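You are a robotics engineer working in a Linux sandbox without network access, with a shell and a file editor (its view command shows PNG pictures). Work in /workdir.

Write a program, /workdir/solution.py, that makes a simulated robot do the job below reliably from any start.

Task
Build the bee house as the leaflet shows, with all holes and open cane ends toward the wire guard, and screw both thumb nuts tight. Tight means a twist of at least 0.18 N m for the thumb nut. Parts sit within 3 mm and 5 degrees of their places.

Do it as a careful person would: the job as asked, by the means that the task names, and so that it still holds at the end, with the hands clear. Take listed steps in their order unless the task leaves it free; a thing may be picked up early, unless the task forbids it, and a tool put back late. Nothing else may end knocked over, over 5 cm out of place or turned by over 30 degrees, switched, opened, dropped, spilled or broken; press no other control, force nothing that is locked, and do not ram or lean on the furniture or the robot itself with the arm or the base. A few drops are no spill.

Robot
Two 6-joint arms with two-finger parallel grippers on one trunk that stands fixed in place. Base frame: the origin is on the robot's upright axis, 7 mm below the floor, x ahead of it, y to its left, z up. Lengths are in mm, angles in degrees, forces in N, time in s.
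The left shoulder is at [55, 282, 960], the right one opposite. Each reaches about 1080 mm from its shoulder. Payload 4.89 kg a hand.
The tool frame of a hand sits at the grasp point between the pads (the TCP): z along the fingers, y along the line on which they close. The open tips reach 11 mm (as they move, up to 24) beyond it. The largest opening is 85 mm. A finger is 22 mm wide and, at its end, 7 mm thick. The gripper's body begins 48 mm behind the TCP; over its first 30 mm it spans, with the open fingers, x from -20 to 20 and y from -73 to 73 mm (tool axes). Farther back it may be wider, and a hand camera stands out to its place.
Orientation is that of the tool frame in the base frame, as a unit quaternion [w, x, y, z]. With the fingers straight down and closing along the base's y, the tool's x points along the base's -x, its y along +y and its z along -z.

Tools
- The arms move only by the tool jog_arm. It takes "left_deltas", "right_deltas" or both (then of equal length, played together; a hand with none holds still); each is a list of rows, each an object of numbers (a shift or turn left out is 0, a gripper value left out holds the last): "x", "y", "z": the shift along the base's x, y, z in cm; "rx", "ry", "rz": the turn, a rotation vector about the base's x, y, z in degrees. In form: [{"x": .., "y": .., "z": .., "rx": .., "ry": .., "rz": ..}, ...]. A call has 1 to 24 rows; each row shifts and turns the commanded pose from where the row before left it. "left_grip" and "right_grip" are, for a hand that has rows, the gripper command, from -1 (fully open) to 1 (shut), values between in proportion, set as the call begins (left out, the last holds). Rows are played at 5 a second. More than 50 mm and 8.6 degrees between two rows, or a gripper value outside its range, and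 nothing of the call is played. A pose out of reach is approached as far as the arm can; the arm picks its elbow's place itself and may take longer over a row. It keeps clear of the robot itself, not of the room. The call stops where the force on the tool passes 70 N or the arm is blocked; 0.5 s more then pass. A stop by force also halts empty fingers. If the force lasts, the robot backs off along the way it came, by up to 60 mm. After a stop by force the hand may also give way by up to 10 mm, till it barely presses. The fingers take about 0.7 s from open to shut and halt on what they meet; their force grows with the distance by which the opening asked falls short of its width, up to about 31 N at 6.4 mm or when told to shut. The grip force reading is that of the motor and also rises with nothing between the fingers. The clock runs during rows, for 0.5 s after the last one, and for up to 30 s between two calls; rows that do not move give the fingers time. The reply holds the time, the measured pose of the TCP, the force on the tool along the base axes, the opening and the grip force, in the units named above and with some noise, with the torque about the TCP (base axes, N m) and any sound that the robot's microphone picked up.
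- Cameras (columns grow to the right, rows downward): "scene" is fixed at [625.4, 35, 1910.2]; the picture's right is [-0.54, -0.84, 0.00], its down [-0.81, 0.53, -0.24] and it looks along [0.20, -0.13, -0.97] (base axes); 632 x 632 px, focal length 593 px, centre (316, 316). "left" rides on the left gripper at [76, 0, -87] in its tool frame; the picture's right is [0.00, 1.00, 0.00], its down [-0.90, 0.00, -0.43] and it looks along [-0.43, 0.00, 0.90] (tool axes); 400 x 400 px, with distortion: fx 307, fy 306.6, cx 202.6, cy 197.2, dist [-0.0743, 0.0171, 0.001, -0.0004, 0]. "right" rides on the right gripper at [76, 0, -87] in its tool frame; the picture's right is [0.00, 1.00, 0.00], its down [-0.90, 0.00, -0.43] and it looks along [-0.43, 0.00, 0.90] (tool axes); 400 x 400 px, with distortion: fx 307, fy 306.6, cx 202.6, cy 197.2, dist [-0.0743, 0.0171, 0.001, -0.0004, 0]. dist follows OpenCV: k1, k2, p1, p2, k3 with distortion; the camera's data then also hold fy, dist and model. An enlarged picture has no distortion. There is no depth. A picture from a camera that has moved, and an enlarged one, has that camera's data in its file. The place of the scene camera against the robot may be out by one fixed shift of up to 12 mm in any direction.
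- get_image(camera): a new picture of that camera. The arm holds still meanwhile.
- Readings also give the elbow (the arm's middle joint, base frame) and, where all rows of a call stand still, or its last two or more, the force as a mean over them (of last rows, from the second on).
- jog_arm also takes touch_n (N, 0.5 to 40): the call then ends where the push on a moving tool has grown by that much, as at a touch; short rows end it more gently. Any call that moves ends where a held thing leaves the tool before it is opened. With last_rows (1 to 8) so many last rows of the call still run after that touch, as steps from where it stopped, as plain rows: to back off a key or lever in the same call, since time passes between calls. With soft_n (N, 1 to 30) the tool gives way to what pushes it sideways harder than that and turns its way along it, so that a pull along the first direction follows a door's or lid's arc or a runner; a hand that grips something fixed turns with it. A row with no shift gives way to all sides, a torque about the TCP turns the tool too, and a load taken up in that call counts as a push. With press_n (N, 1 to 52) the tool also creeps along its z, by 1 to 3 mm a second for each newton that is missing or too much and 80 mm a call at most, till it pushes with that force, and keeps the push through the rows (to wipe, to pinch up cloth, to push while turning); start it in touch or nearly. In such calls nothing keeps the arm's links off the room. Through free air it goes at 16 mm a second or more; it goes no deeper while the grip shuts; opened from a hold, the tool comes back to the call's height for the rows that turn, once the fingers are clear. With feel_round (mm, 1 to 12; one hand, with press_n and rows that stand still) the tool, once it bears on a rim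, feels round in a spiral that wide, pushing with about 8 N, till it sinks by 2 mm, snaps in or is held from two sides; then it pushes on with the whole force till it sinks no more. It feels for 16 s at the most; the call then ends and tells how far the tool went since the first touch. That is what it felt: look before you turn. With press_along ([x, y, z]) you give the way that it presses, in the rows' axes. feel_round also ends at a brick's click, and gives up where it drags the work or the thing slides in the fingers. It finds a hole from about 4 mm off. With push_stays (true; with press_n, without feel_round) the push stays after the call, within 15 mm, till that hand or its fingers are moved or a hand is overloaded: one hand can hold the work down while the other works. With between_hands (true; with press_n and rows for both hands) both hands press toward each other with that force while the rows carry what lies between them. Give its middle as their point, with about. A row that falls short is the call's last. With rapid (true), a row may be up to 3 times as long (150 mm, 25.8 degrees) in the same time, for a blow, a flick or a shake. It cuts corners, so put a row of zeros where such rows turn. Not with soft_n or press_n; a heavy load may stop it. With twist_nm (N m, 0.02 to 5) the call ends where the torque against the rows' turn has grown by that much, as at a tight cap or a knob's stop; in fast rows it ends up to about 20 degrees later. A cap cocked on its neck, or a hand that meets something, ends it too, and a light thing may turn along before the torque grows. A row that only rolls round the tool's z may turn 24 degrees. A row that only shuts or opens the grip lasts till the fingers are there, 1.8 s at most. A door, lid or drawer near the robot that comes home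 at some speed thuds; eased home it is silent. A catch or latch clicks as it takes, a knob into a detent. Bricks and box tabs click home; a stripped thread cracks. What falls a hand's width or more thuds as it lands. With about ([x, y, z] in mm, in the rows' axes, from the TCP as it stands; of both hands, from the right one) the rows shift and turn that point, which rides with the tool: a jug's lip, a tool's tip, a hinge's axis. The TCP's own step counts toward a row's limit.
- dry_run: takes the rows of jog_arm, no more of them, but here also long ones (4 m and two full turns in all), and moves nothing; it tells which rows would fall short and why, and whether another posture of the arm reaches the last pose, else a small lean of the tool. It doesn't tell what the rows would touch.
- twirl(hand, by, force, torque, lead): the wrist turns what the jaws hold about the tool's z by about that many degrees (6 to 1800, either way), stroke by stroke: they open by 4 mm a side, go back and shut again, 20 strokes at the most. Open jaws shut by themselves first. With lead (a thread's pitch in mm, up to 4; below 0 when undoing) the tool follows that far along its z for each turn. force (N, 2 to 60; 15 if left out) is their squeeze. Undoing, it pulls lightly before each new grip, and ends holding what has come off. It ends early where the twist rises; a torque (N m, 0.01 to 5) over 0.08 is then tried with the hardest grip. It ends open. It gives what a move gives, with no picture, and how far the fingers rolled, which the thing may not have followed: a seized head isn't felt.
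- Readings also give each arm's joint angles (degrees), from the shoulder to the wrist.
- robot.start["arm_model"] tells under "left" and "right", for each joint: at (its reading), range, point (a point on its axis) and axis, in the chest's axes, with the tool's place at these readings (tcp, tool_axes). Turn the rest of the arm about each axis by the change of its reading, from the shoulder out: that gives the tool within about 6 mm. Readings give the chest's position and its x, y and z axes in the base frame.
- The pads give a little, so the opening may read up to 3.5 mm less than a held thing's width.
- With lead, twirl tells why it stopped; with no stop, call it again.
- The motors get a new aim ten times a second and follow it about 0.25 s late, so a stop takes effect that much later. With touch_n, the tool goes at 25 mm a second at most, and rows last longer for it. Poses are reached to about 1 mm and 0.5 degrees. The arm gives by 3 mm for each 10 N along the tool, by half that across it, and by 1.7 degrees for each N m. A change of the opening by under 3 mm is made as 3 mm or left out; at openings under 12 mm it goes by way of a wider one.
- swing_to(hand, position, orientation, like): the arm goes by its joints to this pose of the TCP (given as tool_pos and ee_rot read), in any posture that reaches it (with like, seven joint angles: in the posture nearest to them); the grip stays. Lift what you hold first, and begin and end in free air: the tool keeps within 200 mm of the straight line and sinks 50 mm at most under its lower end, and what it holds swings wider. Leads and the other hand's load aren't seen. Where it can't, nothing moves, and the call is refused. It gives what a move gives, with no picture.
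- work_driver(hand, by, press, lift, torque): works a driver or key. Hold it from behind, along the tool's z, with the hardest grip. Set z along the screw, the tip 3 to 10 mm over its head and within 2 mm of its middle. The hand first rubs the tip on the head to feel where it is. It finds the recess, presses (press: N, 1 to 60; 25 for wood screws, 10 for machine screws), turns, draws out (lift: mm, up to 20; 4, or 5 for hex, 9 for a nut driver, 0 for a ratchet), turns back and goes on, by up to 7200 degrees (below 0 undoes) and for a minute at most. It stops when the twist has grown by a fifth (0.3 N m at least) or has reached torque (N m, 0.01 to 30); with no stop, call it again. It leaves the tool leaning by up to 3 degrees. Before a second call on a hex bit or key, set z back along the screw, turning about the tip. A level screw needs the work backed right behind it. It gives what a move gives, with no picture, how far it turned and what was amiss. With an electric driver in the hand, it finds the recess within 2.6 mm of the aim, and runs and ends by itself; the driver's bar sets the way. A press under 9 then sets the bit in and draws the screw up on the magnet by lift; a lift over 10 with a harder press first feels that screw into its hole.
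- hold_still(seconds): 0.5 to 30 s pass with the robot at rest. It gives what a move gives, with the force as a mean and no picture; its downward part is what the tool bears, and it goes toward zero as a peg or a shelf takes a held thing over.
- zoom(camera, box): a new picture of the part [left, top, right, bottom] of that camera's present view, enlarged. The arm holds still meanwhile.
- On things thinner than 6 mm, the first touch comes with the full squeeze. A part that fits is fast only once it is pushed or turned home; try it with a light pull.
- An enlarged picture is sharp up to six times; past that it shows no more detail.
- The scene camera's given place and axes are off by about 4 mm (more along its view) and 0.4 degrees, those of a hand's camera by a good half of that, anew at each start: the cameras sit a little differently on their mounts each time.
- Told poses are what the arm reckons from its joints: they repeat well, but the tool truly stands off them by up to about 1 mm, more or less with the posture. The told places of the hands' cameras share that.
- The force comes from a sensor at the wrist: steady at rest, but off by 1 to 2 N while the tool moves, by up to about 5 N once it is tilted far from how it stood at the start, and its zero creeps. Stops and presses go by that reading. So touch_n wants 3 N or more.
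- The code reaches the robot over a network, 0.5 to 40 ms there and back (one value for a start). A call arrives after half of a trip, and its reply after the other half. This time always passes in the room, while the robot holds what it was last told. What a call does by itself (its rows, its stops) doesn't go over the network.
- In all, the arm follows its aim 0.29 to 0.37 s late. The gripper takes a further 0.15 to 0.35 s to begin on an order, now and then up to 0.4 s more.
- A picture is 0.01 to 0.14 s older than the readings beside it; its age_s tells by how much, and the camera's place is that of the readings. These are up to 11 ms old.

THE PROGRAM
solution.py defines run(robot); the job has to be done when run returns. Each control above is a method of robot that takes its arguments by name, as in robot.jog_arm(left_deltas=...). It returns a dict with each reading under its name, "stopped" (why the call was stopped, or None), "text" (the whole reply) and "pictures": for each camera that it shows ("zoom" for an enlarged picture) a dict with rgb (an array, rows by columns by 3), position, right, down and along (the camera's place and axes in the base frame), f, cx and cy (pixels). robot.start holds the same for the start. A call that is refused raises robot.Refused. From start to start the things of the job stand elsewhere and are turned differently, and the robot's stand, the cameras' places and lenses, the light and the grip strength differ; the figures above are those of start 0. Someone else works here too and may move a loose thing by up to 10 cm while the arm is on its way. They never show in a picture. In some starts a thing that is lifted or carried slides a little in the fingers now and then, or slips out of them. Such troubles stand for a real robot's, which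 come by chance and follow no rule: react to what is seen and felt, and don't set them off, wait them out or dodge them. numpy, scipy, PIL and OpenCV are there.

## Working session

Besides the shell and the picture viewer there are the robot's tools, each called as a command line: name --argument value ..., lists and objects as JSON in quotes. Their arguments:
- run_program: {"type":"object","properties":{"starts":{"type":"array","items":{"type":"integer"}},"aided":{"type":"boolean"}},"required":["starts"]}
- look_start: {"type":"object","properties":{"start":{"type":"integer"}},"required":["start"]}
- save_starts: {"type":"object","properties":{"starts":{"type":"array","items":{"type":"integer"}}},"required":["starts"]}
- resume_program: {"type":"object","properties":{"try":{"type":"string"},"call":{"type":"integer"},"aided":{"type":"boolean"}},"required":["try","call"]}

Start 0 reads:
time: 0.0
left_tool_pos: [701.9, 261.8, 1006.5]
left_ee_rot: [0.0, 0.0, 1.0, 0.0]
left_ft_force: [0.0, 0.0, 0.0]
left_ft_torque: [0.0, 0.0, 0.0]
left_grip_width: 85.3
left_grasp_force: 0.0
left_joint angles: [2.1, 23.4, 0.0, 81.6, 105.0, 90.0, 2.2]
left_elbow: [229.0, 407.1, 1349.9]
right_tool_pos: [555.6, -331.2, 1039.5]
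right_ee_rot: [0.0, 0.0, 1.0, 0.0]
right_ft_force: [0.0, 0.0, 0.0]
right_ft_torque: [0.0, 0.0, 0.0]
right_grip_width: 85.3
right_grasp_force: 0.0
right_joint angles: [-5.3, 0.9, 0.0, 104.4, 105.4, 90.0, -5.3]
right_elbow: [67.1, -413.9, 1385.1]
chest position: [-0.0, 0.1, 959.9]
chest axes: [[1.0, 0.0, 0.0], [0.0, 1.0, 0.0], [0.0, 0.0, 1.0]]
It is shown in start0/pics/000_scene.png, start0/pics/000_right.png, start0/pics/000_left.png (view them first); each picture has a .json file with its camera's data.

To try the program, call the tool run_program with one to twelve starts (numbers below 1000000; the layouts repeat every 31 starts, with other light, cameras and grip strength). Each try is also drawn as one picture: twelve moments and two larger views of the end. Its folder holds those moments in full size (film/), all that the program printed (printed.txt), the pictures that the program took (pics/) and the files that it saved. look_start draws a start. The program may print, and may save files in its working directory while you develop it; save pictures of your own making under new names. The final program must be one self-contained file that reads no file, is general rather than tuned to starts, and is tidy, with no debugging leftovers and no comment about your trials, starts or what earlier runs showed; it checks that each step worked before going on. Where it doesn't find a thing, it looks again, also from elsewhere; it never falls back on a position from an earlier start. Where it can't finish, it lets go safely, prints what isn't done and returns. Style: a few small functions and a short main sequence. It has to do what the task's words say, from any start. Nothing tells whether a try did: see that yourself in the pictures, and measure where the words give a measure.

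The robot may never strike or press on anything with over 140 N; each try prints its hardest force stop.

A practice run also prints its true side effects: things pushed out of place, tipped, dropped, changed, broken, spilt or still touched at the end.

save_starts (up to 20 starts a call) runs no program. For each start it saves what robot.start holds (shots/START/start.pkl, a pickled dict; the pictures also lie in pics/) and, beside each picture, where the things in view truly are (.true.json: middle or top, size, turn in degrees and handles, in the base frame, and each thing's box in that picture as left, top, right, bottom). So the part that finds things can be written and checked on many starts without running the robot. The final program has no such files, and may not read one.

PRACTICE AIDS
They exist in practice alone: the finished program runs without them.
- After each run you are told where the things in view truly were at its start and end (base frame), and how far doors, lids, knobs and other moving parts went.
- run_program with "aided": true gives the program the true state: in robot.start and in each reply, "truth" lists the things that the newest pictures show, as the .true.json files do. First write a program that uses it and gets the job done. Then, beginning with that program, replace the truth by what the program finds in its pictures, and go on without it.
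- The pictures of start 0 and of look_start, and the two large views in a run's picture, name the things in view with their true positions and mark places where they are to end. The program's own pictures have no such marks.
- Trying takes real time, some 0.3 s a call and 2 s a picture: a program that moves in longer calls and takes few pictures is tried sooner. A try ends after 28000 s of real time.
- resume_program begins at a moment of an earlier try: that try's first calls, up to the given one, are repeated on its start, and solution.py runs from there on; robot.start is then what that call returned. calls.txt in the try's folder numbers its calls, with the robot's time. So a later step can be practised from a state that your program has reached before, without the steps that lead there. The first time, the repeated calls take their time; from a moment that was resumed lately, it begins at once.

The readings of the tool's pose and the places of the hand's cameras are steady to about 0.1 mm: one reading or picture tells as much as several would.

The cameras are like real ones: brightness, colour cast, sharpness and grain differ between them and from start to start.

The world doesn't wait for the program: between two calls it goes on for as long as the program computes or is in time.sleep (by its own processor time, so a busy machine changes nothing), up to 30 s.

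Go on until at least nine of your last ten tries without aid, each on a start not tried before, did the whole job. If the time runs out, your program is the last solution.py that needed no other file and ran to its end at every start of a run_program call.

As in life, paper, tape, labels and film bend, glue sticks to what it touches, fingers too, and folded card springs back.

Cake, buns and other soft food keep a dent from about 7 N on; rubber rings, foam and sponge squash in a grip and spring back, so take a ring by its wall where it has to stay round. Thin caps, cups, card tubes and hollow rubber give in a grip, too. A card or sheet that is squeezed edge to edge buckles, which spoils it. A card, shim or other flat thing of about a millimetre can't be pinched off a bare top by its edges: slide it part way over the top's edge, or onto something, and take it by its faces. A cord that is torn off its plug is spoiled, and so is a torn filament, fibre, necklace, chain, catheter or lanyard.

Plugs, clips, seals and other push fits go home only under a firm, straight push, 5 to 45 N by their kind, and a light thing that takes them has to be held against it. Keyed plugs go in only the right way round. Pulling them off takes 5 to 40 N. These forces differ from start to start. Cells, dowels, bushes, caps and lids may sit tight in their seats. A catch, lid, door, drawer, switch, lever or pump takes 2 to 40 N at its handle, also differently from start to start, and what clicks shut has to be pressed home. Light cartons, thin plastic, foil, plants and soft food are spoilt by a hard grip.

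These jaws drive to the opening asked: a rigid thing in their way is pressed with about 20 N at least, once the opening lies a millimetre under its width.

```bash
cd /workdir; ls -laR . | head -50; cat start0/pics/*.json; nproc; free -g; python3 -c "import cv2, scipy, numpy; print(cv2.__version__, scipy.__version__, numpy.__version__)"; pip list 2>/dev/null
```

```text
.:
total 16
drwxr-xr-x  4 agent agent 4096 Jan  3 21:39 .
drwxr-xr-x 22 root  root  4096 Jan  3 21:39 ..
drwxr-xr-x  2 agent agent 4096 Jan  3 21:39 pics
drwxr-xr-x  3 agent agent 4096 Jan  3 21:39 start0

./pics:
total 8
drwxr-xr-x 2 agent agent 4096 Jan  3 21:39 .
drwxr-xr-x 4 agent agent 4096 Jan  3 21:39 ..

./start0:
total 12
drwxr-xr-x 3 agent agent 4096 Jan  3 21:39 .
drwxr-xr-x 4 agent agent 4096 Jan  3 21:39 ..
drwxr-xr-x 2 agent agent 4096 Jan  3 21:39 pics

./start0/pics:
total 1112
drwxr-xr-x 2 agent agent   4096 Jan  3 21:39 .
drwxr-xr-x 3 agent agent   4096 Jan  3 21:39 ..
-rw-r--r-- 1 agent agent    273 Jan  1  1970 000_left.json
-rw-r--r-- 1 agent agent 206847 Jan  1  1970 000_left.png
-rw-r--r-- 1 agent agent    274 Jan  1  1970 000_right.json
-rw-r--r-- 1 agent agent 230682 Jan  1  1970 000_right.png
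-rw-r--r-- 1 agent agent    195 Jan  1  1970 000_scene.json
-rw-r--r-- 1 agent agent 671850 Jan  1  1970 000_scene.png
{"position": [625.8, 262.6, 1093.4], "right": [-0.0002, 1.0, -0.0006], "down": [0.9025, 0.0004, 0.4307], "along": [0.4307, -0.0005, -0.9025], "f": 307.0, "cx": 202.6, "cy": 197.2, "fy": 306.6, "dist": [-0.0743, 0.0171, 0.001, -0.0004, 0], "model": "radial", "age_s": 0.026}{"position": [478.9, -331.9, 1127.1], "right": [-0.0003, 1.0, -0.0003], "down": [0.9021, 0.0003, 0.4314], "along": [0.4314, -0.0001, -0.9021], "f": 307.0, "cx": 202.6, "cy": 197.2, "fy": 306.6, "dist": [-0.0743, 0.0171, 0.001, -0.0004, 0], "model": "radial", "age_s": 0.025}{"position": [625.4, 35.0, 1910.2], "right": [-0.5431, -0.8396, 0.0], "down": [-0.8148, 0.527, -0.2417], "along": [0.2029, -0.1313, -0.9704], "f": 593.3, "cx": 316.0, "cy": 316.0, "age_s": 0.106}2
               total        used        free      shared  buff/cache   available
Mem:               3           0           3           0           0           3
Swap:              0           0           0
4.12.0 1.16.1 2.3.5
```

View /workdir/start0/pics/000_scene.png

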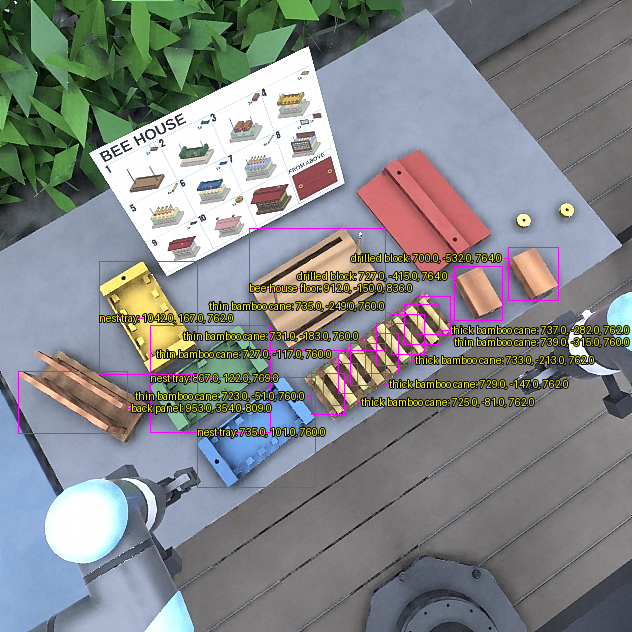

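View /workdir/start0/pics/000_right.png

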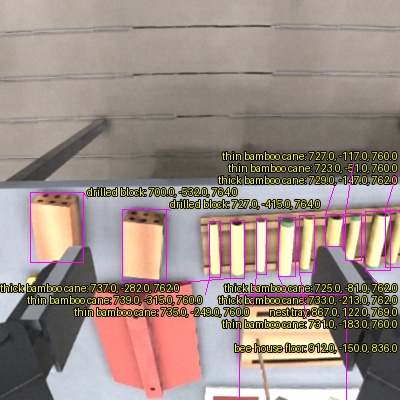

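View /workdir/start0/pics/000_left.png

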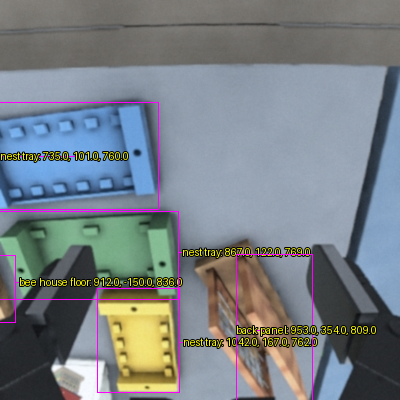

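save_starts --starts '[0,1,2,3,4,5,6,7,8,9,10,11,12,13,14,15,16,17,18,19]'

```text
shots/0: start.pkl, pics/000_scene.true.json, pics/000_right.true.json, pics/000_left.true.json
shots/1: start.pkl, pics/000_scene.true.json, pics/000_right.true.json, pics/000_left.true.json
shots/2: start.pkl, pics/000_scene.true.json, pics/000_right.true.json, pics/000_left.true.json
shots/3: start.pkl, pics/000_scene.true.json, pics/000_right.true.json, pics/000_left.true.json
shots/4: start.pkl, pics/000_scene.true.json, pics/000_right.true.json, pics/000_left.true.json
shots/5: start.pkl, pics/000_scene.true.json, pics/000_right.true.json, pics/000_left.true.json
shots/6: start.pkl, pics/000_scene.true.json, pics/000_right.true.json, pics/000_left.true.json
shots/7: start.pkl, pics/000_scene.true.json, pics/000_right.true.json, pics/000_left.true.json
shots/8: start.pkl, pics/000_scene.true.json, pics/000_right.true.json, pics/000_left.true.json
shots/9: start.pkl, pics/000_scene.true.json, pics/000_right.true.json, pics/000_left.true.json
shots/10: start.pkl, pics/000_scene.true.json, pics/000_right.true.json, pics/000_left.true.json
shots/11: start.pkl, pics/000_scene.true.json, pics/000_right.true.json, pics/000_left.true.json
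shots/12: start.pkl, pics/000_scene.true.json, pics/000_right.true.json, pics/000_left.true.json
shots/13: start.pkl, pics/000_scene.true.json, pics/000_right.true.json, pics/000_left.true.json
shots/14: start.pkl, pics/000_scene.true.json, pics/000_right.true.json, pics/000_left.true.json
shots/15: start.pkl, pics/000_scene.true.json, pics/000_right.true.json, pics/000_left.true.json
shots/16: start.pkl, pics/000_scene.true.json, pics/000_right.true.json, pics/000_left.true.json
shots/17: start.pkl, pics/000_scene.true.json, pics/000_right.true.json, pics/000_left.true.json
shots/18: start.pkl, pics/000_scene.true.json, pics/000_right.true.json, pics/000_left.true.json
shots/19: start.pkl, pics/000_scene.true.json, pics/000_right.true.json, pics/000_left.true.json
```

look_start --start 1

```text
time: 0.0
left_tool_pos: [545.8, 127.8, 1069.3]
left_ee_rot: [0.0, 0.0, 1.0, 0.0]
left_ft_force: [0.0, 0.0, 0.0]
left_ft_torque: [0.0, 0.0, 0.0]
left_grip_width: 85.3
left_grasp_force: 0.0
left_joint angles: [17.3, 8.8, 0.0, 91.3, 100.1, 90.0, 17.3]
left_elbow: [119.9, 394.0, 1379.8]
right_tool_pos: [633.7, -403.5, 1081.1]
right_ee_rot: [0.0, 0.0, 1.0, 0.0]
right_ft_force: [0.0, 0.0, 0.0]
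right_ft_torque: [0.0, 0.0, 0.0]
right_grip_width: 85.3
right_grasp_force: 0.1
right_joint angles: [-11.9, 9.5, 0.0, 88.8, 98.2, 90.0, -11.9]
right_elbow: [129.9, -428.0, 1379.1]
chest position: [-0.2, -0.0, 960.0]
chest axes: [[1.0, 0.0, 0.0], [0.0, 1.0, 0.0], [0.0, 0.0, 1.0]]
pictures: runs/002_start1/pics/000_scene.png, runs/002_start1/pics/000_right.png, runs/002_start1/pics/000_left.png
```

```bash
cd /workdir; python3 -c "
import json,pickle
d=json.load(open('shots/0/pics/000_scene.true.json'))
print(type(d))
if isinstance(d,dict):
    for k,v in d.items():
        if isinstance(v,list):
            for x in v: print(x)
        else: print(k,v)
else:
    for x in d: print(x)
s=pickle.load(open('shots/0/start.pkl','rb'))
for k,v in s.items():
    if k=='pictures':
        for c,p in v.items(): print(c,{a:(b if a!='rgb' else b.shape) for a,b in p.items()})
    else: print(k,v)
"; ls shots/0/pics
```

```text
<class 'dict'>
time_s 0.0
{'name': 'bee house floor', 'centre': [912.0, -150.0, 836.0], 'size': [230.0, 150.0, 177.0], 'yaw': 90.0, 'tilt': 0, 'foot_top_z': [747.0, 925.0], 'box': [249, 228, 385, 350]}
{'name': 'nest tray', 'centre': [867.0, 122.0, 769.0], 'size': [204.0, 100.0, 44.0], 'yaw': -86.0, 'tilt': 0, 'foot_top_z': [747.0, 791.0], 'box': [150, 325, 270, 432]}
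{'name': 'drilled block', 'centre': [727.0, -415.0, 764.0], 'size': [52.0, 90.0, 34.0], 'yaw': -97.0, 'tilt': 0, 'foot_top_z': [747.0, 781.0], 'box': [454, 266, 502, 320]}
{'name': 'drilled block', 'centre': [700.0, -532.0, 764.0], 'size': [52.0, 90.0, 34.0], 'yaw': -97.0, 'tilt': 0, 'foot_top_z': [747.0, 781.0], 'box': [508, 247, 558, 300]}
{'name': 'nest tray', 'centre': [1042.0, 167.0, 762.0], 'size': [204.0, 100.0, 30.0], 'yaw': 1.0, 'tilt': 0, 'foot_top_z': [747.0, 777.0], 'box': [99, 261, 197, 374]}
{'name': 'thick bamboo cane', 'centre': [725.0, -81.0, 762.0], 'size': [18.0, 90.0, 18.0], 'yaw': -86.0, 'tilt': 11, 'foot_top_z': [752.0, 773.0], 'box': [323, 363, 357, 405]}
{'name': 'thick bamboo cane', 'centre': [729.0, -147.0, 762.0], 'size': [18.0, 90.0, 18.0], 'yaw': -86.0, 'tilt': 11, 'foot_top_z': [752.0, 773.0], 'box': [350, 343, 385, 385]}
{'name': 'thick bamboo cane', 'centre': [733.0, -213.0, 762.0], 'size': [18.0, 90.0, 18.0], 'yaw': 94.0, 'tilt': 11, 'foot_top_z': [752.0, 773.0], 'box': [376, 323, 411, 365]}
{'name': 'thick bamboo cane', 'centre': [737.0, -282.0, 762.0], 'size': [18.0, 90.0, 18.0], 'yaw': -86.0, 'tilt': 11, 'foot_top_z': [752.0, 773.0], 'box': [404, 304, 439, 344]}
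{'name': 'nest tray', 'centre': [735.0, 101.0, 760.0], 'size': [204.0, 100.0, 25.0], 'yaw': -84.0, 'tilt': 0, 'foot_top_z': [747.0, 772.0], 'box': [197, 377, 315, 487]}
{'name': 'thin bamboo cane', 'centre': [723.0, -51.0, 760.0], 'size': [13.0, 90.0, 13.0], 'yaw': -86.0, 'tilt': 9, 'foot_top_z': [752.0, 767.0], 'box': [311, 373, 344, 414]}
{'name': 'thin bamboo cane', 'centre': [727.0, -117.0, 760.0], 'size': [13.0, 90.0, 13.0], 'yaw': 94.0, 'tilt': 9, 'foot_top_z': [752.0, 767.0], 'box': [338, 353, 371, 393]}
{'name': 'thin bamboo cane', 'centre': [731.0, -183.0, 760.0], 'size': [13.0, 90.0, 13.0], 'yaw': -86.0, 'tilt': 9, 'foot_top_z': [752.0, 767.0], 'box': [365, 333, 398, 373]}
{'name': 'thin bamboo cane', 'centre': [735.0, -249.0, 760.0], 'size': [13.0, 90.0, 13.0], 'yaw': -86.0, 'tilt': 9, 'foot_top_z': [752.0, 767.0], 'box': [391, 314, 424, 354]}
{'name': 'thin bamboo cane', 'centre': [739.0, -315.0, 760.0], 'size': [13.0, 90.0, 13.0], 'yaw': -86.0, 'tilt': 9, 'foot_top_z': [752.0, 767.0], 'box': [417, 296, 450, 334]}
{'name': 'back panel', 'centre': [953.0, 354.0, 809.0], 'size': [190.0, 9.0, 110.0], 'yaw': 27.0, 'tilt': 0, 'foot_top_z': [753.0, 864.0], 'box': [18, 371, 127, 433]}
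stopped None
text time: 0.0
left_tool_pos: [701.9, 261.8, 1006.5]
left_ee_rot: [0.0, 0.0, 1.0, 0.0]
left_ft_force: [0.0, 0.0, 0.0]
left_ft_torque: [0.0, 0.0, 0.0]
left_grip_width: 85.3
left_grasp_force: 0.0
left_joint angles: [2.1, 23.4, 0.0, 81.6, 105.0, 90.0, 2.2]
left_elbow: [229.0, 407.1, 1349.9]
right_tool_pos: [555.6, -331.2, 1039.5]
right_ee_rot: [0.0, 0.0, 1.0, 0.0]
right_ft_force: [0.0, 0.0, 0.0]
right_ft_torque: [0.0, 0.0, 0.0]
right_grip_width: 85.3
right_grasp_force: 0.0
right_joint angles: [-5.3, 0.9, 0.0, 104.4, 105.4, 90.0, -5.3]
right_elbow: [67.1, -413.9, 1385.1]
chest position: [-0.0, 0.1, 959.9]
chest axes: [[1.0, 0.0, 0.0], [0.0, 1.0, 0.0], [0.0, 0.0, 1.0]]
time 0.0
left_tool_pos [701.9, 261.8, 1006.5]
left_ee_rot [0.0, 0.0, 1.0, 0.0]
left_ft_force [0.0, 0.0, 0.0]
left_ft_torque [0.0, 0.0, 0.0]
left_grip_width 85.3
left_grasp_force 0.0
left_joint angles [2.1, 23.4, 0.0, 81.6, 105.0, 90.0, 2.2]
left_elbow [229.0, 407.1, 1349.9]
right_tool_pos [555.6, -331.2, 1039.5]
right_ee_rot [0.0, 0.0, 1.0, 0.0]
right_ft_force [0.0, 0.0, 0.0]
right_ft_torque [0.0, 0.0, 0.0]
right_grip_width 85.3
right_grasp_force 0.0
right_joint angles [-5.3, 0.9, 0.0, 104.4, 105.4, 90.0, -5.3]
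right_elbow [67.1, -413.9, 1385.1]
chest position [-0.0, 0.1, 959.9]
chest axes [[1.0, 0.0, 0.0], [0.0, 1.0, 0.0], [0.0, 0.0, 1.0]]
scene {'position': array([ 625.4,   35. , 1910.2]), 'right': array([-0.5431, -0.8396,  0.    ]), 'down': array([-0.8148,  0.527 , -0.2417]), 'along': array([ 0.2029, -0.1313, -0.9704]), 'f': 593.3, 'cx': 316.0, 'cy': 316.0, 'age_s': 0.106, 'rgb': (632, 632, 3)}
right {'position': array([ 478.9, -331.9, 1127.1]), 'right': array([-3.e-04,  1.e+00, -3.e-04]), 'down': array([9.021e-01, 3.000e-04, 4.314e-01]), 'along': array([ 4.314e-01, -1.000e-04, -9.021e-01]), 'f': 307.0, 'cx': 202.6, 'cy': 197.2, 'fy': 306.6, 'dist': array([-0.0743,  0.0171,  0.001 , -0.0004,  0.    ]), 'model': 'radial', 'age_s': 0.025, 'rgb': (400, 400, 3)}
left {'position': array([ 625.8,  262.6, 1093.4]), 'right': array([-2.e-04,  1.e+00, -6.e-04]), 'down': array([9.025e-01, 4.000e-04, 4.307e-01]), 'along': array([ 4.307e-01, -5.000e-04, -9.025e-01]), 'f': 307.0, 'cx': 202.6, 'cy': 197.2, 'fy': 306.6, 'dist': array([-0.0743,  0.0171,  0.001 , -0.0004,  0.    ]), 'model': 'radial', 'age_s': 0.026, 'rgb': (400, 400, 3)}
arm_model {'left': {'at': [2.14, 23.41, 0.0, 81.58, 104.97, 89.97, 2.15], 'range': [[-170.0, 170.0], [-95.0, 112.0], [0.0, 0.0], [2.0, 164.0], [-66.0, 273.0], [-170.0, 170.0], [-175.0, 175.0]], 'point': [[60.0, 420.0, 0.0], [54.8, 282.1, 0.0], [54.8, 282.1, 0.0], [228.5, 406.7, 390.0], [606.9, 392.5, 288.6], [602.2, 265.6, 288.6], [702.1, 261.8, 188.6]], 'axis': [[0.0, 0.0, -1.0], [0.0374, 0.9993, 0.0], [0.0, 0.0, 0.0], [0.0374, 0.9993, 0.0], [-0.0374, -0.9993, 0.0], [0.9993, -0.0374, -0.0003], [0.0003, 0.0005, 1.0]], 'slides': [False, False, False, False, False, False, False], 'tcp': [702.0, 261.8, 46.5], 'tool_axes': [[-1.0, -0.0002, 0.0003], [-0.0002, 1.0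, -0.0005], [-0.0003, -0.0005, -1.0]]}, 'right': {'at': [-5.28, 0.93, 0.0, 104.39, 105.36, 90.0, -5.29], 'range': [[-170.0, 170.0], [-95.0, 112.0], [0.0, 0.0], [2.0, 164.0], [-66.0, 273.0], [-170.0, 170.0], [-175.0, 175.0]], 'point': [[60.0, -420.0, 0.0], [72.7, -282.6, 0.0], [72.7, -282.6, 0.0], [67.5, -413.7, 424.9], [444.0, -448.5, 321.4], [455.7, -322.0, 321.4], [555.3, -331.2, 221.5]], 'axis': [[0.0, 0.0, 1.0], [0.0921, 0.9958, 0.0], [0.0, 0.0, 0.0], [0.0921, 0.9958, 0.0], [-0.0921, -0.9958, 0.0], [-0.9958, 0.0921, -0.0007], [0.0007, -0.0001, -1.0]], 'slides': [False, False, False, False, False, False, False], 'tcp': [555.4, -331.2, 79.4], 'tool_axes': [[-1.0, -0.0001, -0.0007], [-0.0001, 1.0, -0.0001], [0.0007, -0.0001, -1.0]]}}
000_left.json
000_left.png
000_left.true.json
000_right.json
000_right.png
000_right.true.json
000_scene.json
000_scene.png
000_scene.true.json
```

View /workdir/runs/002_start1/pics/000_scene.png

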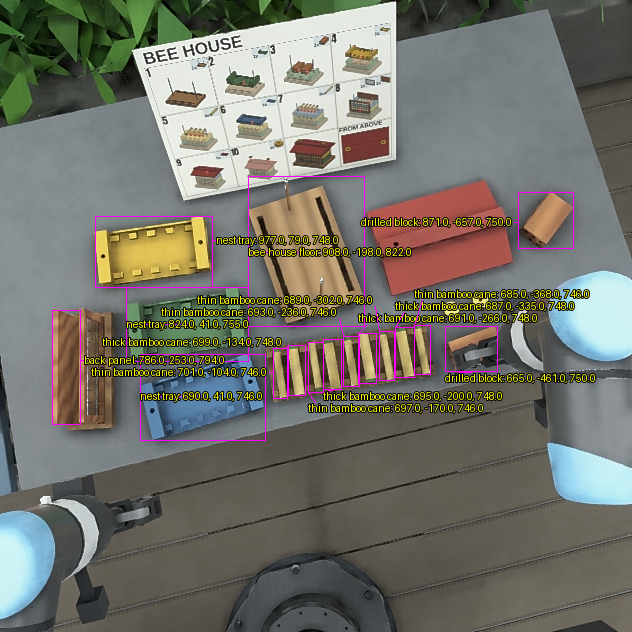

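save_starts --starts '[20,21,22,23,24,25,26,27,28,29,30,31,32,33,34,35,36,37,38,39]'

```text
shots/20: start.pkl, pics/000_scene.true.json, pics/000_right.true.json, pics/000_left.true.json
shots/21: start.pkl, pics/000_scene.true.json, pics/000_right.true.json, pics/000_left.true.json
shots/22: start.pkl, pics/000_scene.true.json, pics/000_right.true.json, pics/000_left.true.json
shots/23: start.pkl, pics/000_scene.true.json, pics/000_right.true.json, pics/000_left.true.json
shots/24: start.pkl, pics/000_scene.true.json, pics/000_right.true.json, pics/000_left.true.json
shots/25: start.pkl, pics/000_scene.true.json, pics/000_right.true.json, pics/000_left.true.json
shots/26: start.pkl, pics/000_scene.true.json, pics/000_right.true.json, pics/000_left.true.json
shots/27: start.pkl, pics/000_scene.true.json, pics/000_right.true.json, pics/000_left.true.json
shots/28: start.pkl, pics/000_scene.true.json, pics/000_right.true.json, pics/000_left.true.json
shots/29: start.pkl, pics/000_scene.true.json, pics/000_right.true.json, pics/000_left.true.json
shots/30: start.pkl, pics/000_scene.true.json, pics/000_right.true.json, pics/000_left.true.json
shots/31: start.pkl, pics/000_scene.true.json, pics/000_right.true.json, pics/000_left.true.json
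shots/32: start.pkl, pics/000_scene.true.json, pics/000_right.true.json, pics/000_left.true.json
shots/33: start.pkl, pics/000_scene.true.json, pics/000_right.true.json, pics/000_left.true.json
shots/34: start.pkl, pics/000_scene.true.json, pics/000_right.true.json, pics/000_left.true.json
shots/35: start.pkl, pics/000_scene.true.json, pics/000_right.true.json, pics/000_left.true.json
shots/36: start.pkl, pics/000_scene.true.json, pics/000_right.true.json, pics/000_left.true.json
shots/37: start.pkl, pics/000_scene.true.json, pics/000_right.true.json, pics/000_left.true.json
shots/38: start.pkl, pics/000_scene.true.json, pics/000_right.true.json, pics/000_left.true.json
shots/39: start.pkl, pics/000_scene.true.json, pics/000_right.true.json, pics/000_left.true.json
```

```bash
cd /workdir; mkdir -p dev tmp; cat > dev/mont.py <<'E'
import pickle,numpy as np,cv2,sys
def load(s): return pickle.load(open(f'/workdir/shots/{s}/start.pkl','rb'))
def ortho(p,z,x0=550,x1=1400,y0=-800,y1=800,res=2.0):
    xs=np.arange(x1,x0,-res); ys=np.arange(y1,y0,-res)
    X,Y=np.meshgrid(xs,ys,indexing='ij')
    P=np.stack([X,Y,np.full_like(X,z)],-1)-p['position']
    d=P@p['along']; u=P@p['right']/d*p['f']+p['cx']; v=P@p['down']/d*p['f']+p['cy']
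    return cv2.remap(p['rgb'],(u-.5).astype('f4'),(v-.5).astype('f4'),cv2.INTER_LINEAR)
if __name__=='__main__':
    import json
    for k in range(2):
        ims=[]
        for s in range(k*16,k*16+16):
            t=json.load(open(f'/workdir/shots/{s}/pics/000_scene.true.json'))
            th=[v for v in t.values() if isinstance(v,list)][0]
            z=min(x['foot_top_z'][0] for x in th)
            im=ortho(load(s)['pictures']['scene'],z+15,res=3.2)
            cv2.putText(im,f'{s} z{z:.0f}',(5,20),0,.6,(255,255,0),2)
            ims.append(im)
        M=np.vstack([np.hstack(ims[i*4:i*4+4]) for i in range(4)])
        cv2.imwrite(f'/workdir/tmp/m{k}.png',M[...,::-1])
E
python3 dev/mont.py
cat > solution.py <<'E'
def run(robot):
    for box in ([85,30,345,290],[90,130,200,240],[170,100,280,210],[240,55,350,165],[130,170,240,280],[230,130,340,240],[245,215,395,365],[0,320,150,470],[300,280,460,440],[440,180,600,340],[350,140,490,280],[90,250,220,380],[150,310,280,440],[190,370,320,500]):
        r=robot.zoom(camera='scene',box=box)
        p=r['pictures']['zoom']
        print({k:(v if k!='rgb' else v.shape) for k,v in p.items()})
    print(r['text'])
    print(r.keys())
    print(robot.start['truth'])
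E
```

```text
(no output)
```

run_program --starts '[0]' --aided true

```text
start 0: the program ran to its end; ended at 0 s after 14 calls; force stops 0; side effects: none; picture: runs/004_start0/film.png
truly, at the start (base frame, mm): bee house floor middle [912.0, -150.0, 836.0], turned 90.0 degrees; nest tray middle [867.0, 122.0, 769.0], turned -86.0 degrees; drilled block middle [727.0, -415.0, 764.0], turned -97.0 degrees; drilled block middle [700.0, -532.0, 764.0], turned -97.0 degrees; nest tray middle [1042.0, 167.0, 762.0], turned 1.0 degrees; thick bamboo cane middle [725.0, -81.0, 762.0], turned -86.0 degrees; thick bamboo cane middle [729.0, -147.0, 762.0], turned -86.0 degrees; thick bamboo cane middle [733.0, -213.0, 762.0], turned 94.0 degrees; thick bamboo cane middle [737.0, -282.0, 762.0], turned -86.0 degrees; nest tray middle [735.0, 101.0, 760.0], turned -84.0 degrees; thin bamboo cane middle [723.0, -51.0, 760.0], turned -86.0 degrees; thin bamboo cane middle [727.0, -117.0, 760.0], turned 94.0 degrees; thin bamboo cane middle [731.0, -183.0, 760.0], turned -86.0 degrees; thin bamboo cane middle [735.0, -249.0, 760.0], turned -86.0 degrees; thin bamboo cane middle [739.0, -315.0, 760.0], turned -86.0 degrees; back panel middle [953.0, 354.0, 809.0], turned 27.0 degrees
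truly, at the end (base frame, mm): bee house floor middle [912.0, -150.0, 836.0], turned 90.0 degrees; nest tray middle [867.0, 122.0, 769.0], turned -86.0 degrees; drilled block middle [727.0, -415.0, 764.0], turned -97.0 degrees; drilled block middle [700.0, -532.0, 764.0], turned -97.0 degrees; nest tray middle [1042.0, 167.0, 762.0], turned 1.0 degrees; thick bamboo cane middle [725.0, -81.0, 762.0], turned -86.0 degrees; thick bamboo cane middle [729.0, -147.0, 762.0], turned -86.0 degrees; thick bamboo cane middle [733.0, -213.0, 762.0], turned 94.0 degrees; thick bamboo cane middle [737.0, -282.0, 762.0], turned -86.0 degrees; nest tray middle [735.0, 101.0, 760.0], turned -84.0 degrees; thin bamboo cane middle [723.0, -51.0, 760.0], turned -86.0 degrees; thin bamboo cane middle [727.0, -117.0, 760.0], turned 94.0 degrees; thin bamboo cane middle [731.0, -183.0, 760.0], turned -86.0 degrees; thin bamboo cane middle [735.0, -249.0, 760.0], turned -86.0 degrees; thin bamboo cane middle [739.0, -315.0, 760.0], turned -86.0 degrees; back panel middle [953.0, 354.0, 809.0], turned 27.0 degrees
086, 'rgb': (632, 632, 3)}
4.86 times; it has an f, cx and cy of its own
dict_keys(['stopped', 'text', '4.86 times; it has an f, cx and cy of its own', 'truth', 'pictures'])
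[{'name': 'bee house floor', 'centre': [912.0, -150.0, 836.0], 'size': [230.0, 150.0, 177.0], 'yaw': 90.0, 'tilt': 0, 'foot_top_z': [747.0, 925.0]}, {'name': 'nest tray', 'centre': [867.0, 122.0, 769.0], 'size': [204.0, 100.0, 44.0], 'yaw': -86.0, 'tilt': 0, 'foot_top_z': [747.0, 791.0]}, {'name': 'drilled block', 'centre': [727.0, -415.0, 764.0], 'size': [52.0, 90.0, 34.0], 'yaw': -97.0, 'tilt': 0, 'foot_top_z': [747.0, 781.0]}, {'name': 'drilled block', 'centre': [700.0, -532.0, 764.0], 'size': [52.0, 90.0, 34.0], 'yaw': -97.0, 'tilt': 0, 'foot_top_z': [747.0, 781.0]}, {'name': 'nest tray', 'centre': [1042.0, 167.0, 762.0], 'size': [204.0, 100.0, 30.0], 'yaw': 1.0, 'tilt': 0, 'foot_top_z': [747.0, 777.0]}, {'name': 'thick bamboo cane', 'centre': [725.0, -81.0, 762.0], 'size': [18.0, 90.0, 18.0], 'yaw': -86.0, 'tilt': 11, 'foot_top_z': [752.0, 773.0]}, {'name': 'thick bamboo cane', 'centre': [729.0, -147.0, 762.0], 'size': [18.0, 90.0, 18.0], 'yaw': -86.0, 'tilt': 11, 'foot_top_z': [752.0, 773.0]}, {'name': 'thick bamboo cane', 'centre': [733.0, -213.0, 762.0], 'size': [18.0, 90.0, 18.0], 'yaw': 94.0, 'tilt': 11, 'foot_top_z': [752.0, 773.0]}, {'name': 'thick bamboo cane', 'centre': [737.0, -282.0, 762.0], 'size': [18.0, 90.0, 18.0], 'yaw': -86.0, 'tilt': 11, 'foot_top_z': [752.0, 773.0]}, {'name': 'nest tray', 'centre': [735.0, 101.0, 760.0], 'size': [204.0, 100.0, 25.0], 'yaw': -84.0, 'tilt': 0, 'foot_top_z': [747.0, 772.0]}, {'name': 'thin bamboo cane', 'centre': [723.0, -51.0, 760.0], 'size': [13.0, 90.0, 13.0], 'yaw': -86.0, 'tilt': 9, 'foot_top_z': [752.0, 767.0]}, {'name': 'thin bamboo cane', 'centre': [727.0, -117.0, 760.0], 'size': [13.0, 90.0, 13.0], 'yaw': 94.0, 'tilt': 9, 'foot_top_z': [752.0, 767.0]}, {'name': 'thin bamboo cane', 'centre': [731.0, -183.0, 760.0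], 'size': [13.0, 90.0, 13.0], 'yaw': -86.0, 'tilt': 9, 'foot_top_z': [752.0, 767.0]}, {'name': 'thin bamboo cane', 'centre': [735.0, -249.0, 760.0], 'size': [13.0, 90.0, 13.0], 'yaw': -86.0, 'tilt': 9, 'foot_top_z': [752.0, 767.0]}, {'name': 'thin bamboo cane', 'centre': [739.0, -315.0, 760.0], 'size': [13.0, 90.0, 13.0], 'yaw': -86.0, 'tilt': 9, 'foot_top_z': [752.0, 767.0]}, {'name': 'back panel', 'centre': [953.0, 354.0, 809.0], 'size': [190.0, 9.0, 110.0], 'yaw': 27.0, 'tilt': 0, 'foot_top_z': [753.0, 864.0]}]
```

View /workdir/tmp/m0.png

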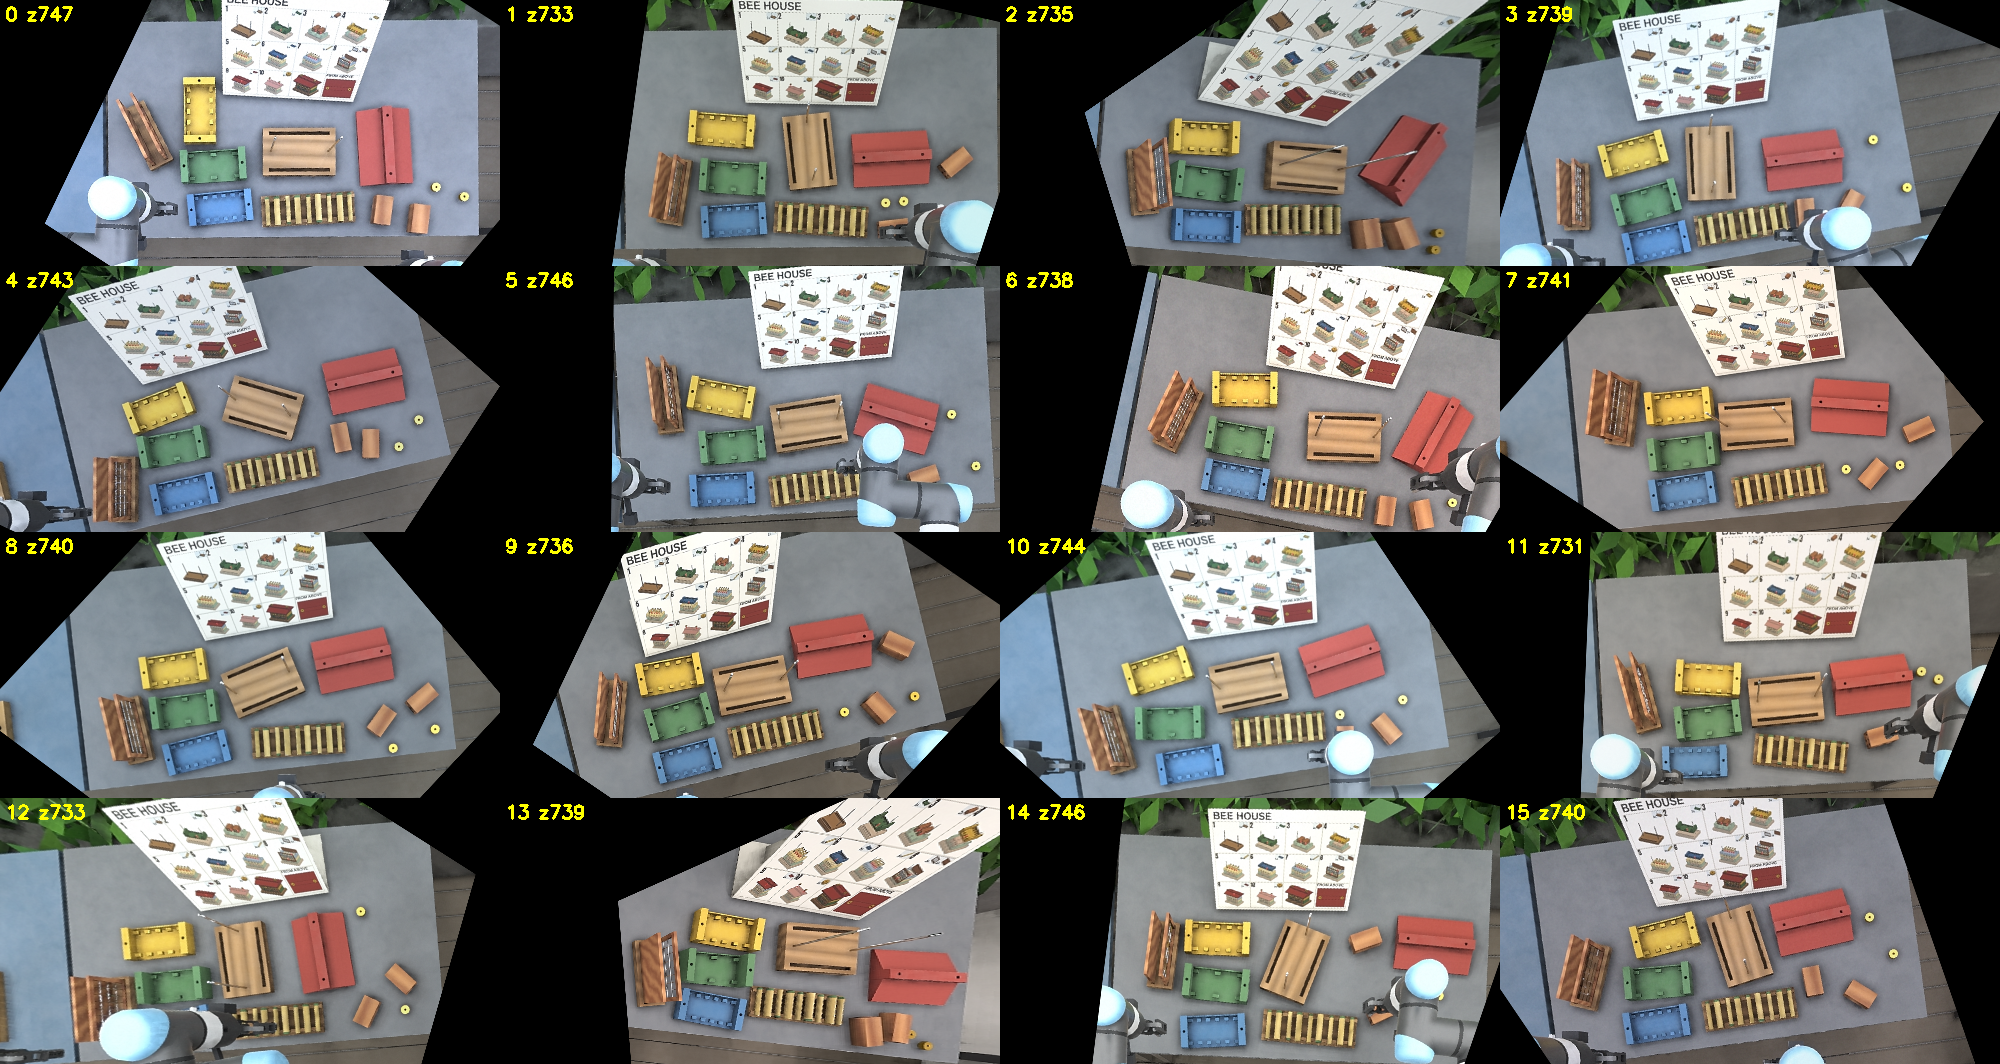

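View /workdir/tmp/m1.png

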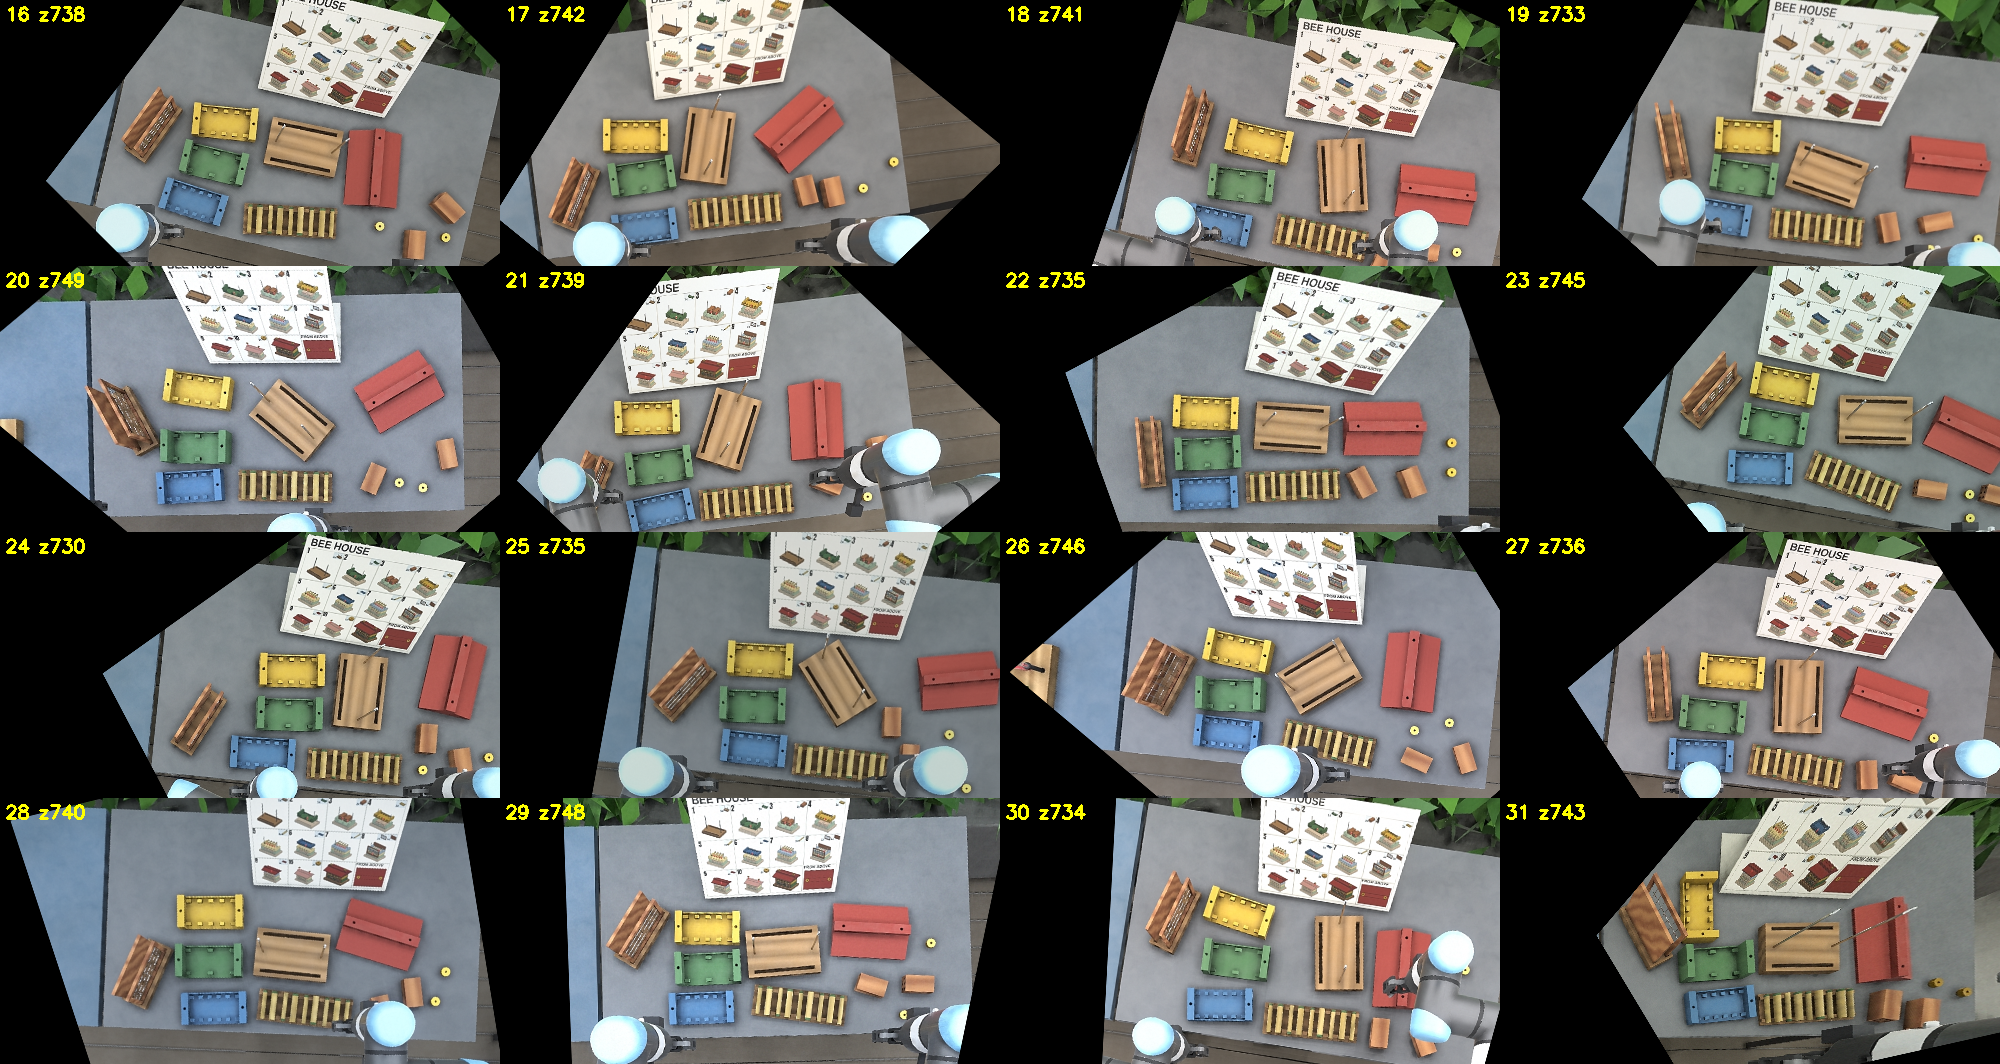

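```bash
cd /workdir; ls -R runs/004_start0 | head -70; cat runs/004_start0/calls.txt | head -3; head -c 1500 runs/004_start0/printed.txt
cat > dev/tile.py <<'E'
import sys,cv2,numpy as np,glob
def tile(files,out,cols=3,size=None):
    ims=[cv2.imread(f) for f in files]
    size=size or max(i.shape[0] for i in ims)
    o=[]
    for f,i in zip(files,ims):
        i=cv2.resize(i,(size,size),interpolation=cv2.INTER_CUBIC if size>i.shape[0] else cv2.INTER_AREA)
        cv2.putText(i,f.split('/')[-1][:-4],(4,16),0,.5,(0,255,255),1); o.append(i)
    while len(o)%cols: o.append(np.zeros_like(o[0]))
    cv2.imwrite(out,np.vstack([np.hstack(o[k:k+cols]) for k in range(0,len(o),cols)]))
if __name__=='__main__':
    tile(sys.argv[4:],sys.argv[1],int(sys.argv[2]),int(sys.argv[3]))
E
python3 dev/tile.py tmp/a.png 3 632 $(ls runs/004_start0/pics/*zoom*.png | head -6);python3 dev/tile.py tmp/b.png 3 632 $(ls runs/004_start0/pics/*zoom*.png | tail -8)
```

```text
runs/004_start0:
calls.txt
film
film.png
pics
printed.txt
solution.py

runs/004_start0/film:
00_0s.png
01_0s.png
02_0s.png
03_0s.png
04_0s.png
05_0s.png
06_0s.png
07_0s.png
08_0s.png
09_0s.png
10_0s.png
11_0s.png

runs/004_start0/pics:
000_left.json
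000_left.png
000_right.json
000_right.png
000_scene.json
000_scene.png
001_zoom.json
001_zoom.png
002_zoom.json
002_zoom.png
003_zoom.json
003_zoom.png
004_zoom.json
004_zoom.png
005_zoom.json
005_zoom.png
006_zoom.json
006_zoom.png
007_zoom.json
007_zoom.png
008_zoom.json
008_zoom.png
009_zoom.json
009_zoom.png
010_zoom.json
010_zoom.png
011_zoom.json
011_zoom.png
012_zoom.json
012_zoom.png
013_zoom.json
013_zoom.png
014_zoom.json
014_zoom.png
1 0.0 s zoom
2 0.0 s zoom
3 0.1 s zoom
{'position': array([ 625.4,   35. , 1910.2]), 'right': array([-0.5431, -0.8396,  0.    ]), 'down': array([-0.8148,  0.527 , -0.2417]), 'along': array([ 0.2029, -0.1313, -0.9704]), 'f': 1442.2, 'cx': 561.5, 'cy': 695.2, 'age_s': 0.07, 'rgb': (632, 632, 3)}
{'position': array([ 625.4,   35. , 1910.2]), 'right': array([-0.5431, -0.8396,  0.    ]), 'down': array([-0.8148,  0.527 , -0.2417]), 'along': array([ 0.2029, -0.1313, -0.9704]), 'f': 3408.8, 'cx': 1298.5, 'cy': 1068.7, 'age_s': 0.08, 'rgb': (632, 632, 3)}
{'position': array([ 625.4,   35. , 1910.2]), 'right': array([-0.5431, -0.8396,  0.    ]), 'down': array([-0.8148,  0.527 , -0.2417]), 'along': array([ 0.2029, -0.1313, -0.9704]), 'f': 3408.8, 'cx': 838.8, 'cy': 1241.0, 'age_s': 0.09, 'rgb': (632, 632, 3)}
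{'position': array([ 625.4,   35. , 1910.2]), 'right': array([-0.5431, -0.8396,  0.    ]), 'down': array([-0.8148,  0.527 , -0.2417]), 'along': array([ 0.2029, -0.1313, -0.9704]), 'f': 3408.8, 'cx': 436.7, 'cy': 1499.6, 'age_s': 0.1, 'rgb': (632, 632, 3)}
{'position': array([ 625.4,   35. , 1910.2]), 'right': array([-0.5431, -0.8396,  0.    ]), 'down': array([-0.8148,  0.527 , -0.2417]), 'along': array([ 0.2029, -0.1313, -0.9704]), 'f': 3408.8, 'cx': 1068.7, 'cy': 838.8, 'age_s': 0.11, 'rgb': (632, 632, 3)}
{'position': array([ 625.4,   35. , 1910.2]), 'right': array([-0.5431, -0.8396,  0.    ]), 'down': array([-0.8148,  0.527 , -0.2417]), 'along': array([ 0.2029, -0.1313, -0.9704]), 'f': 3408.8, 'cx': 494.1, 'cy': 1068
```

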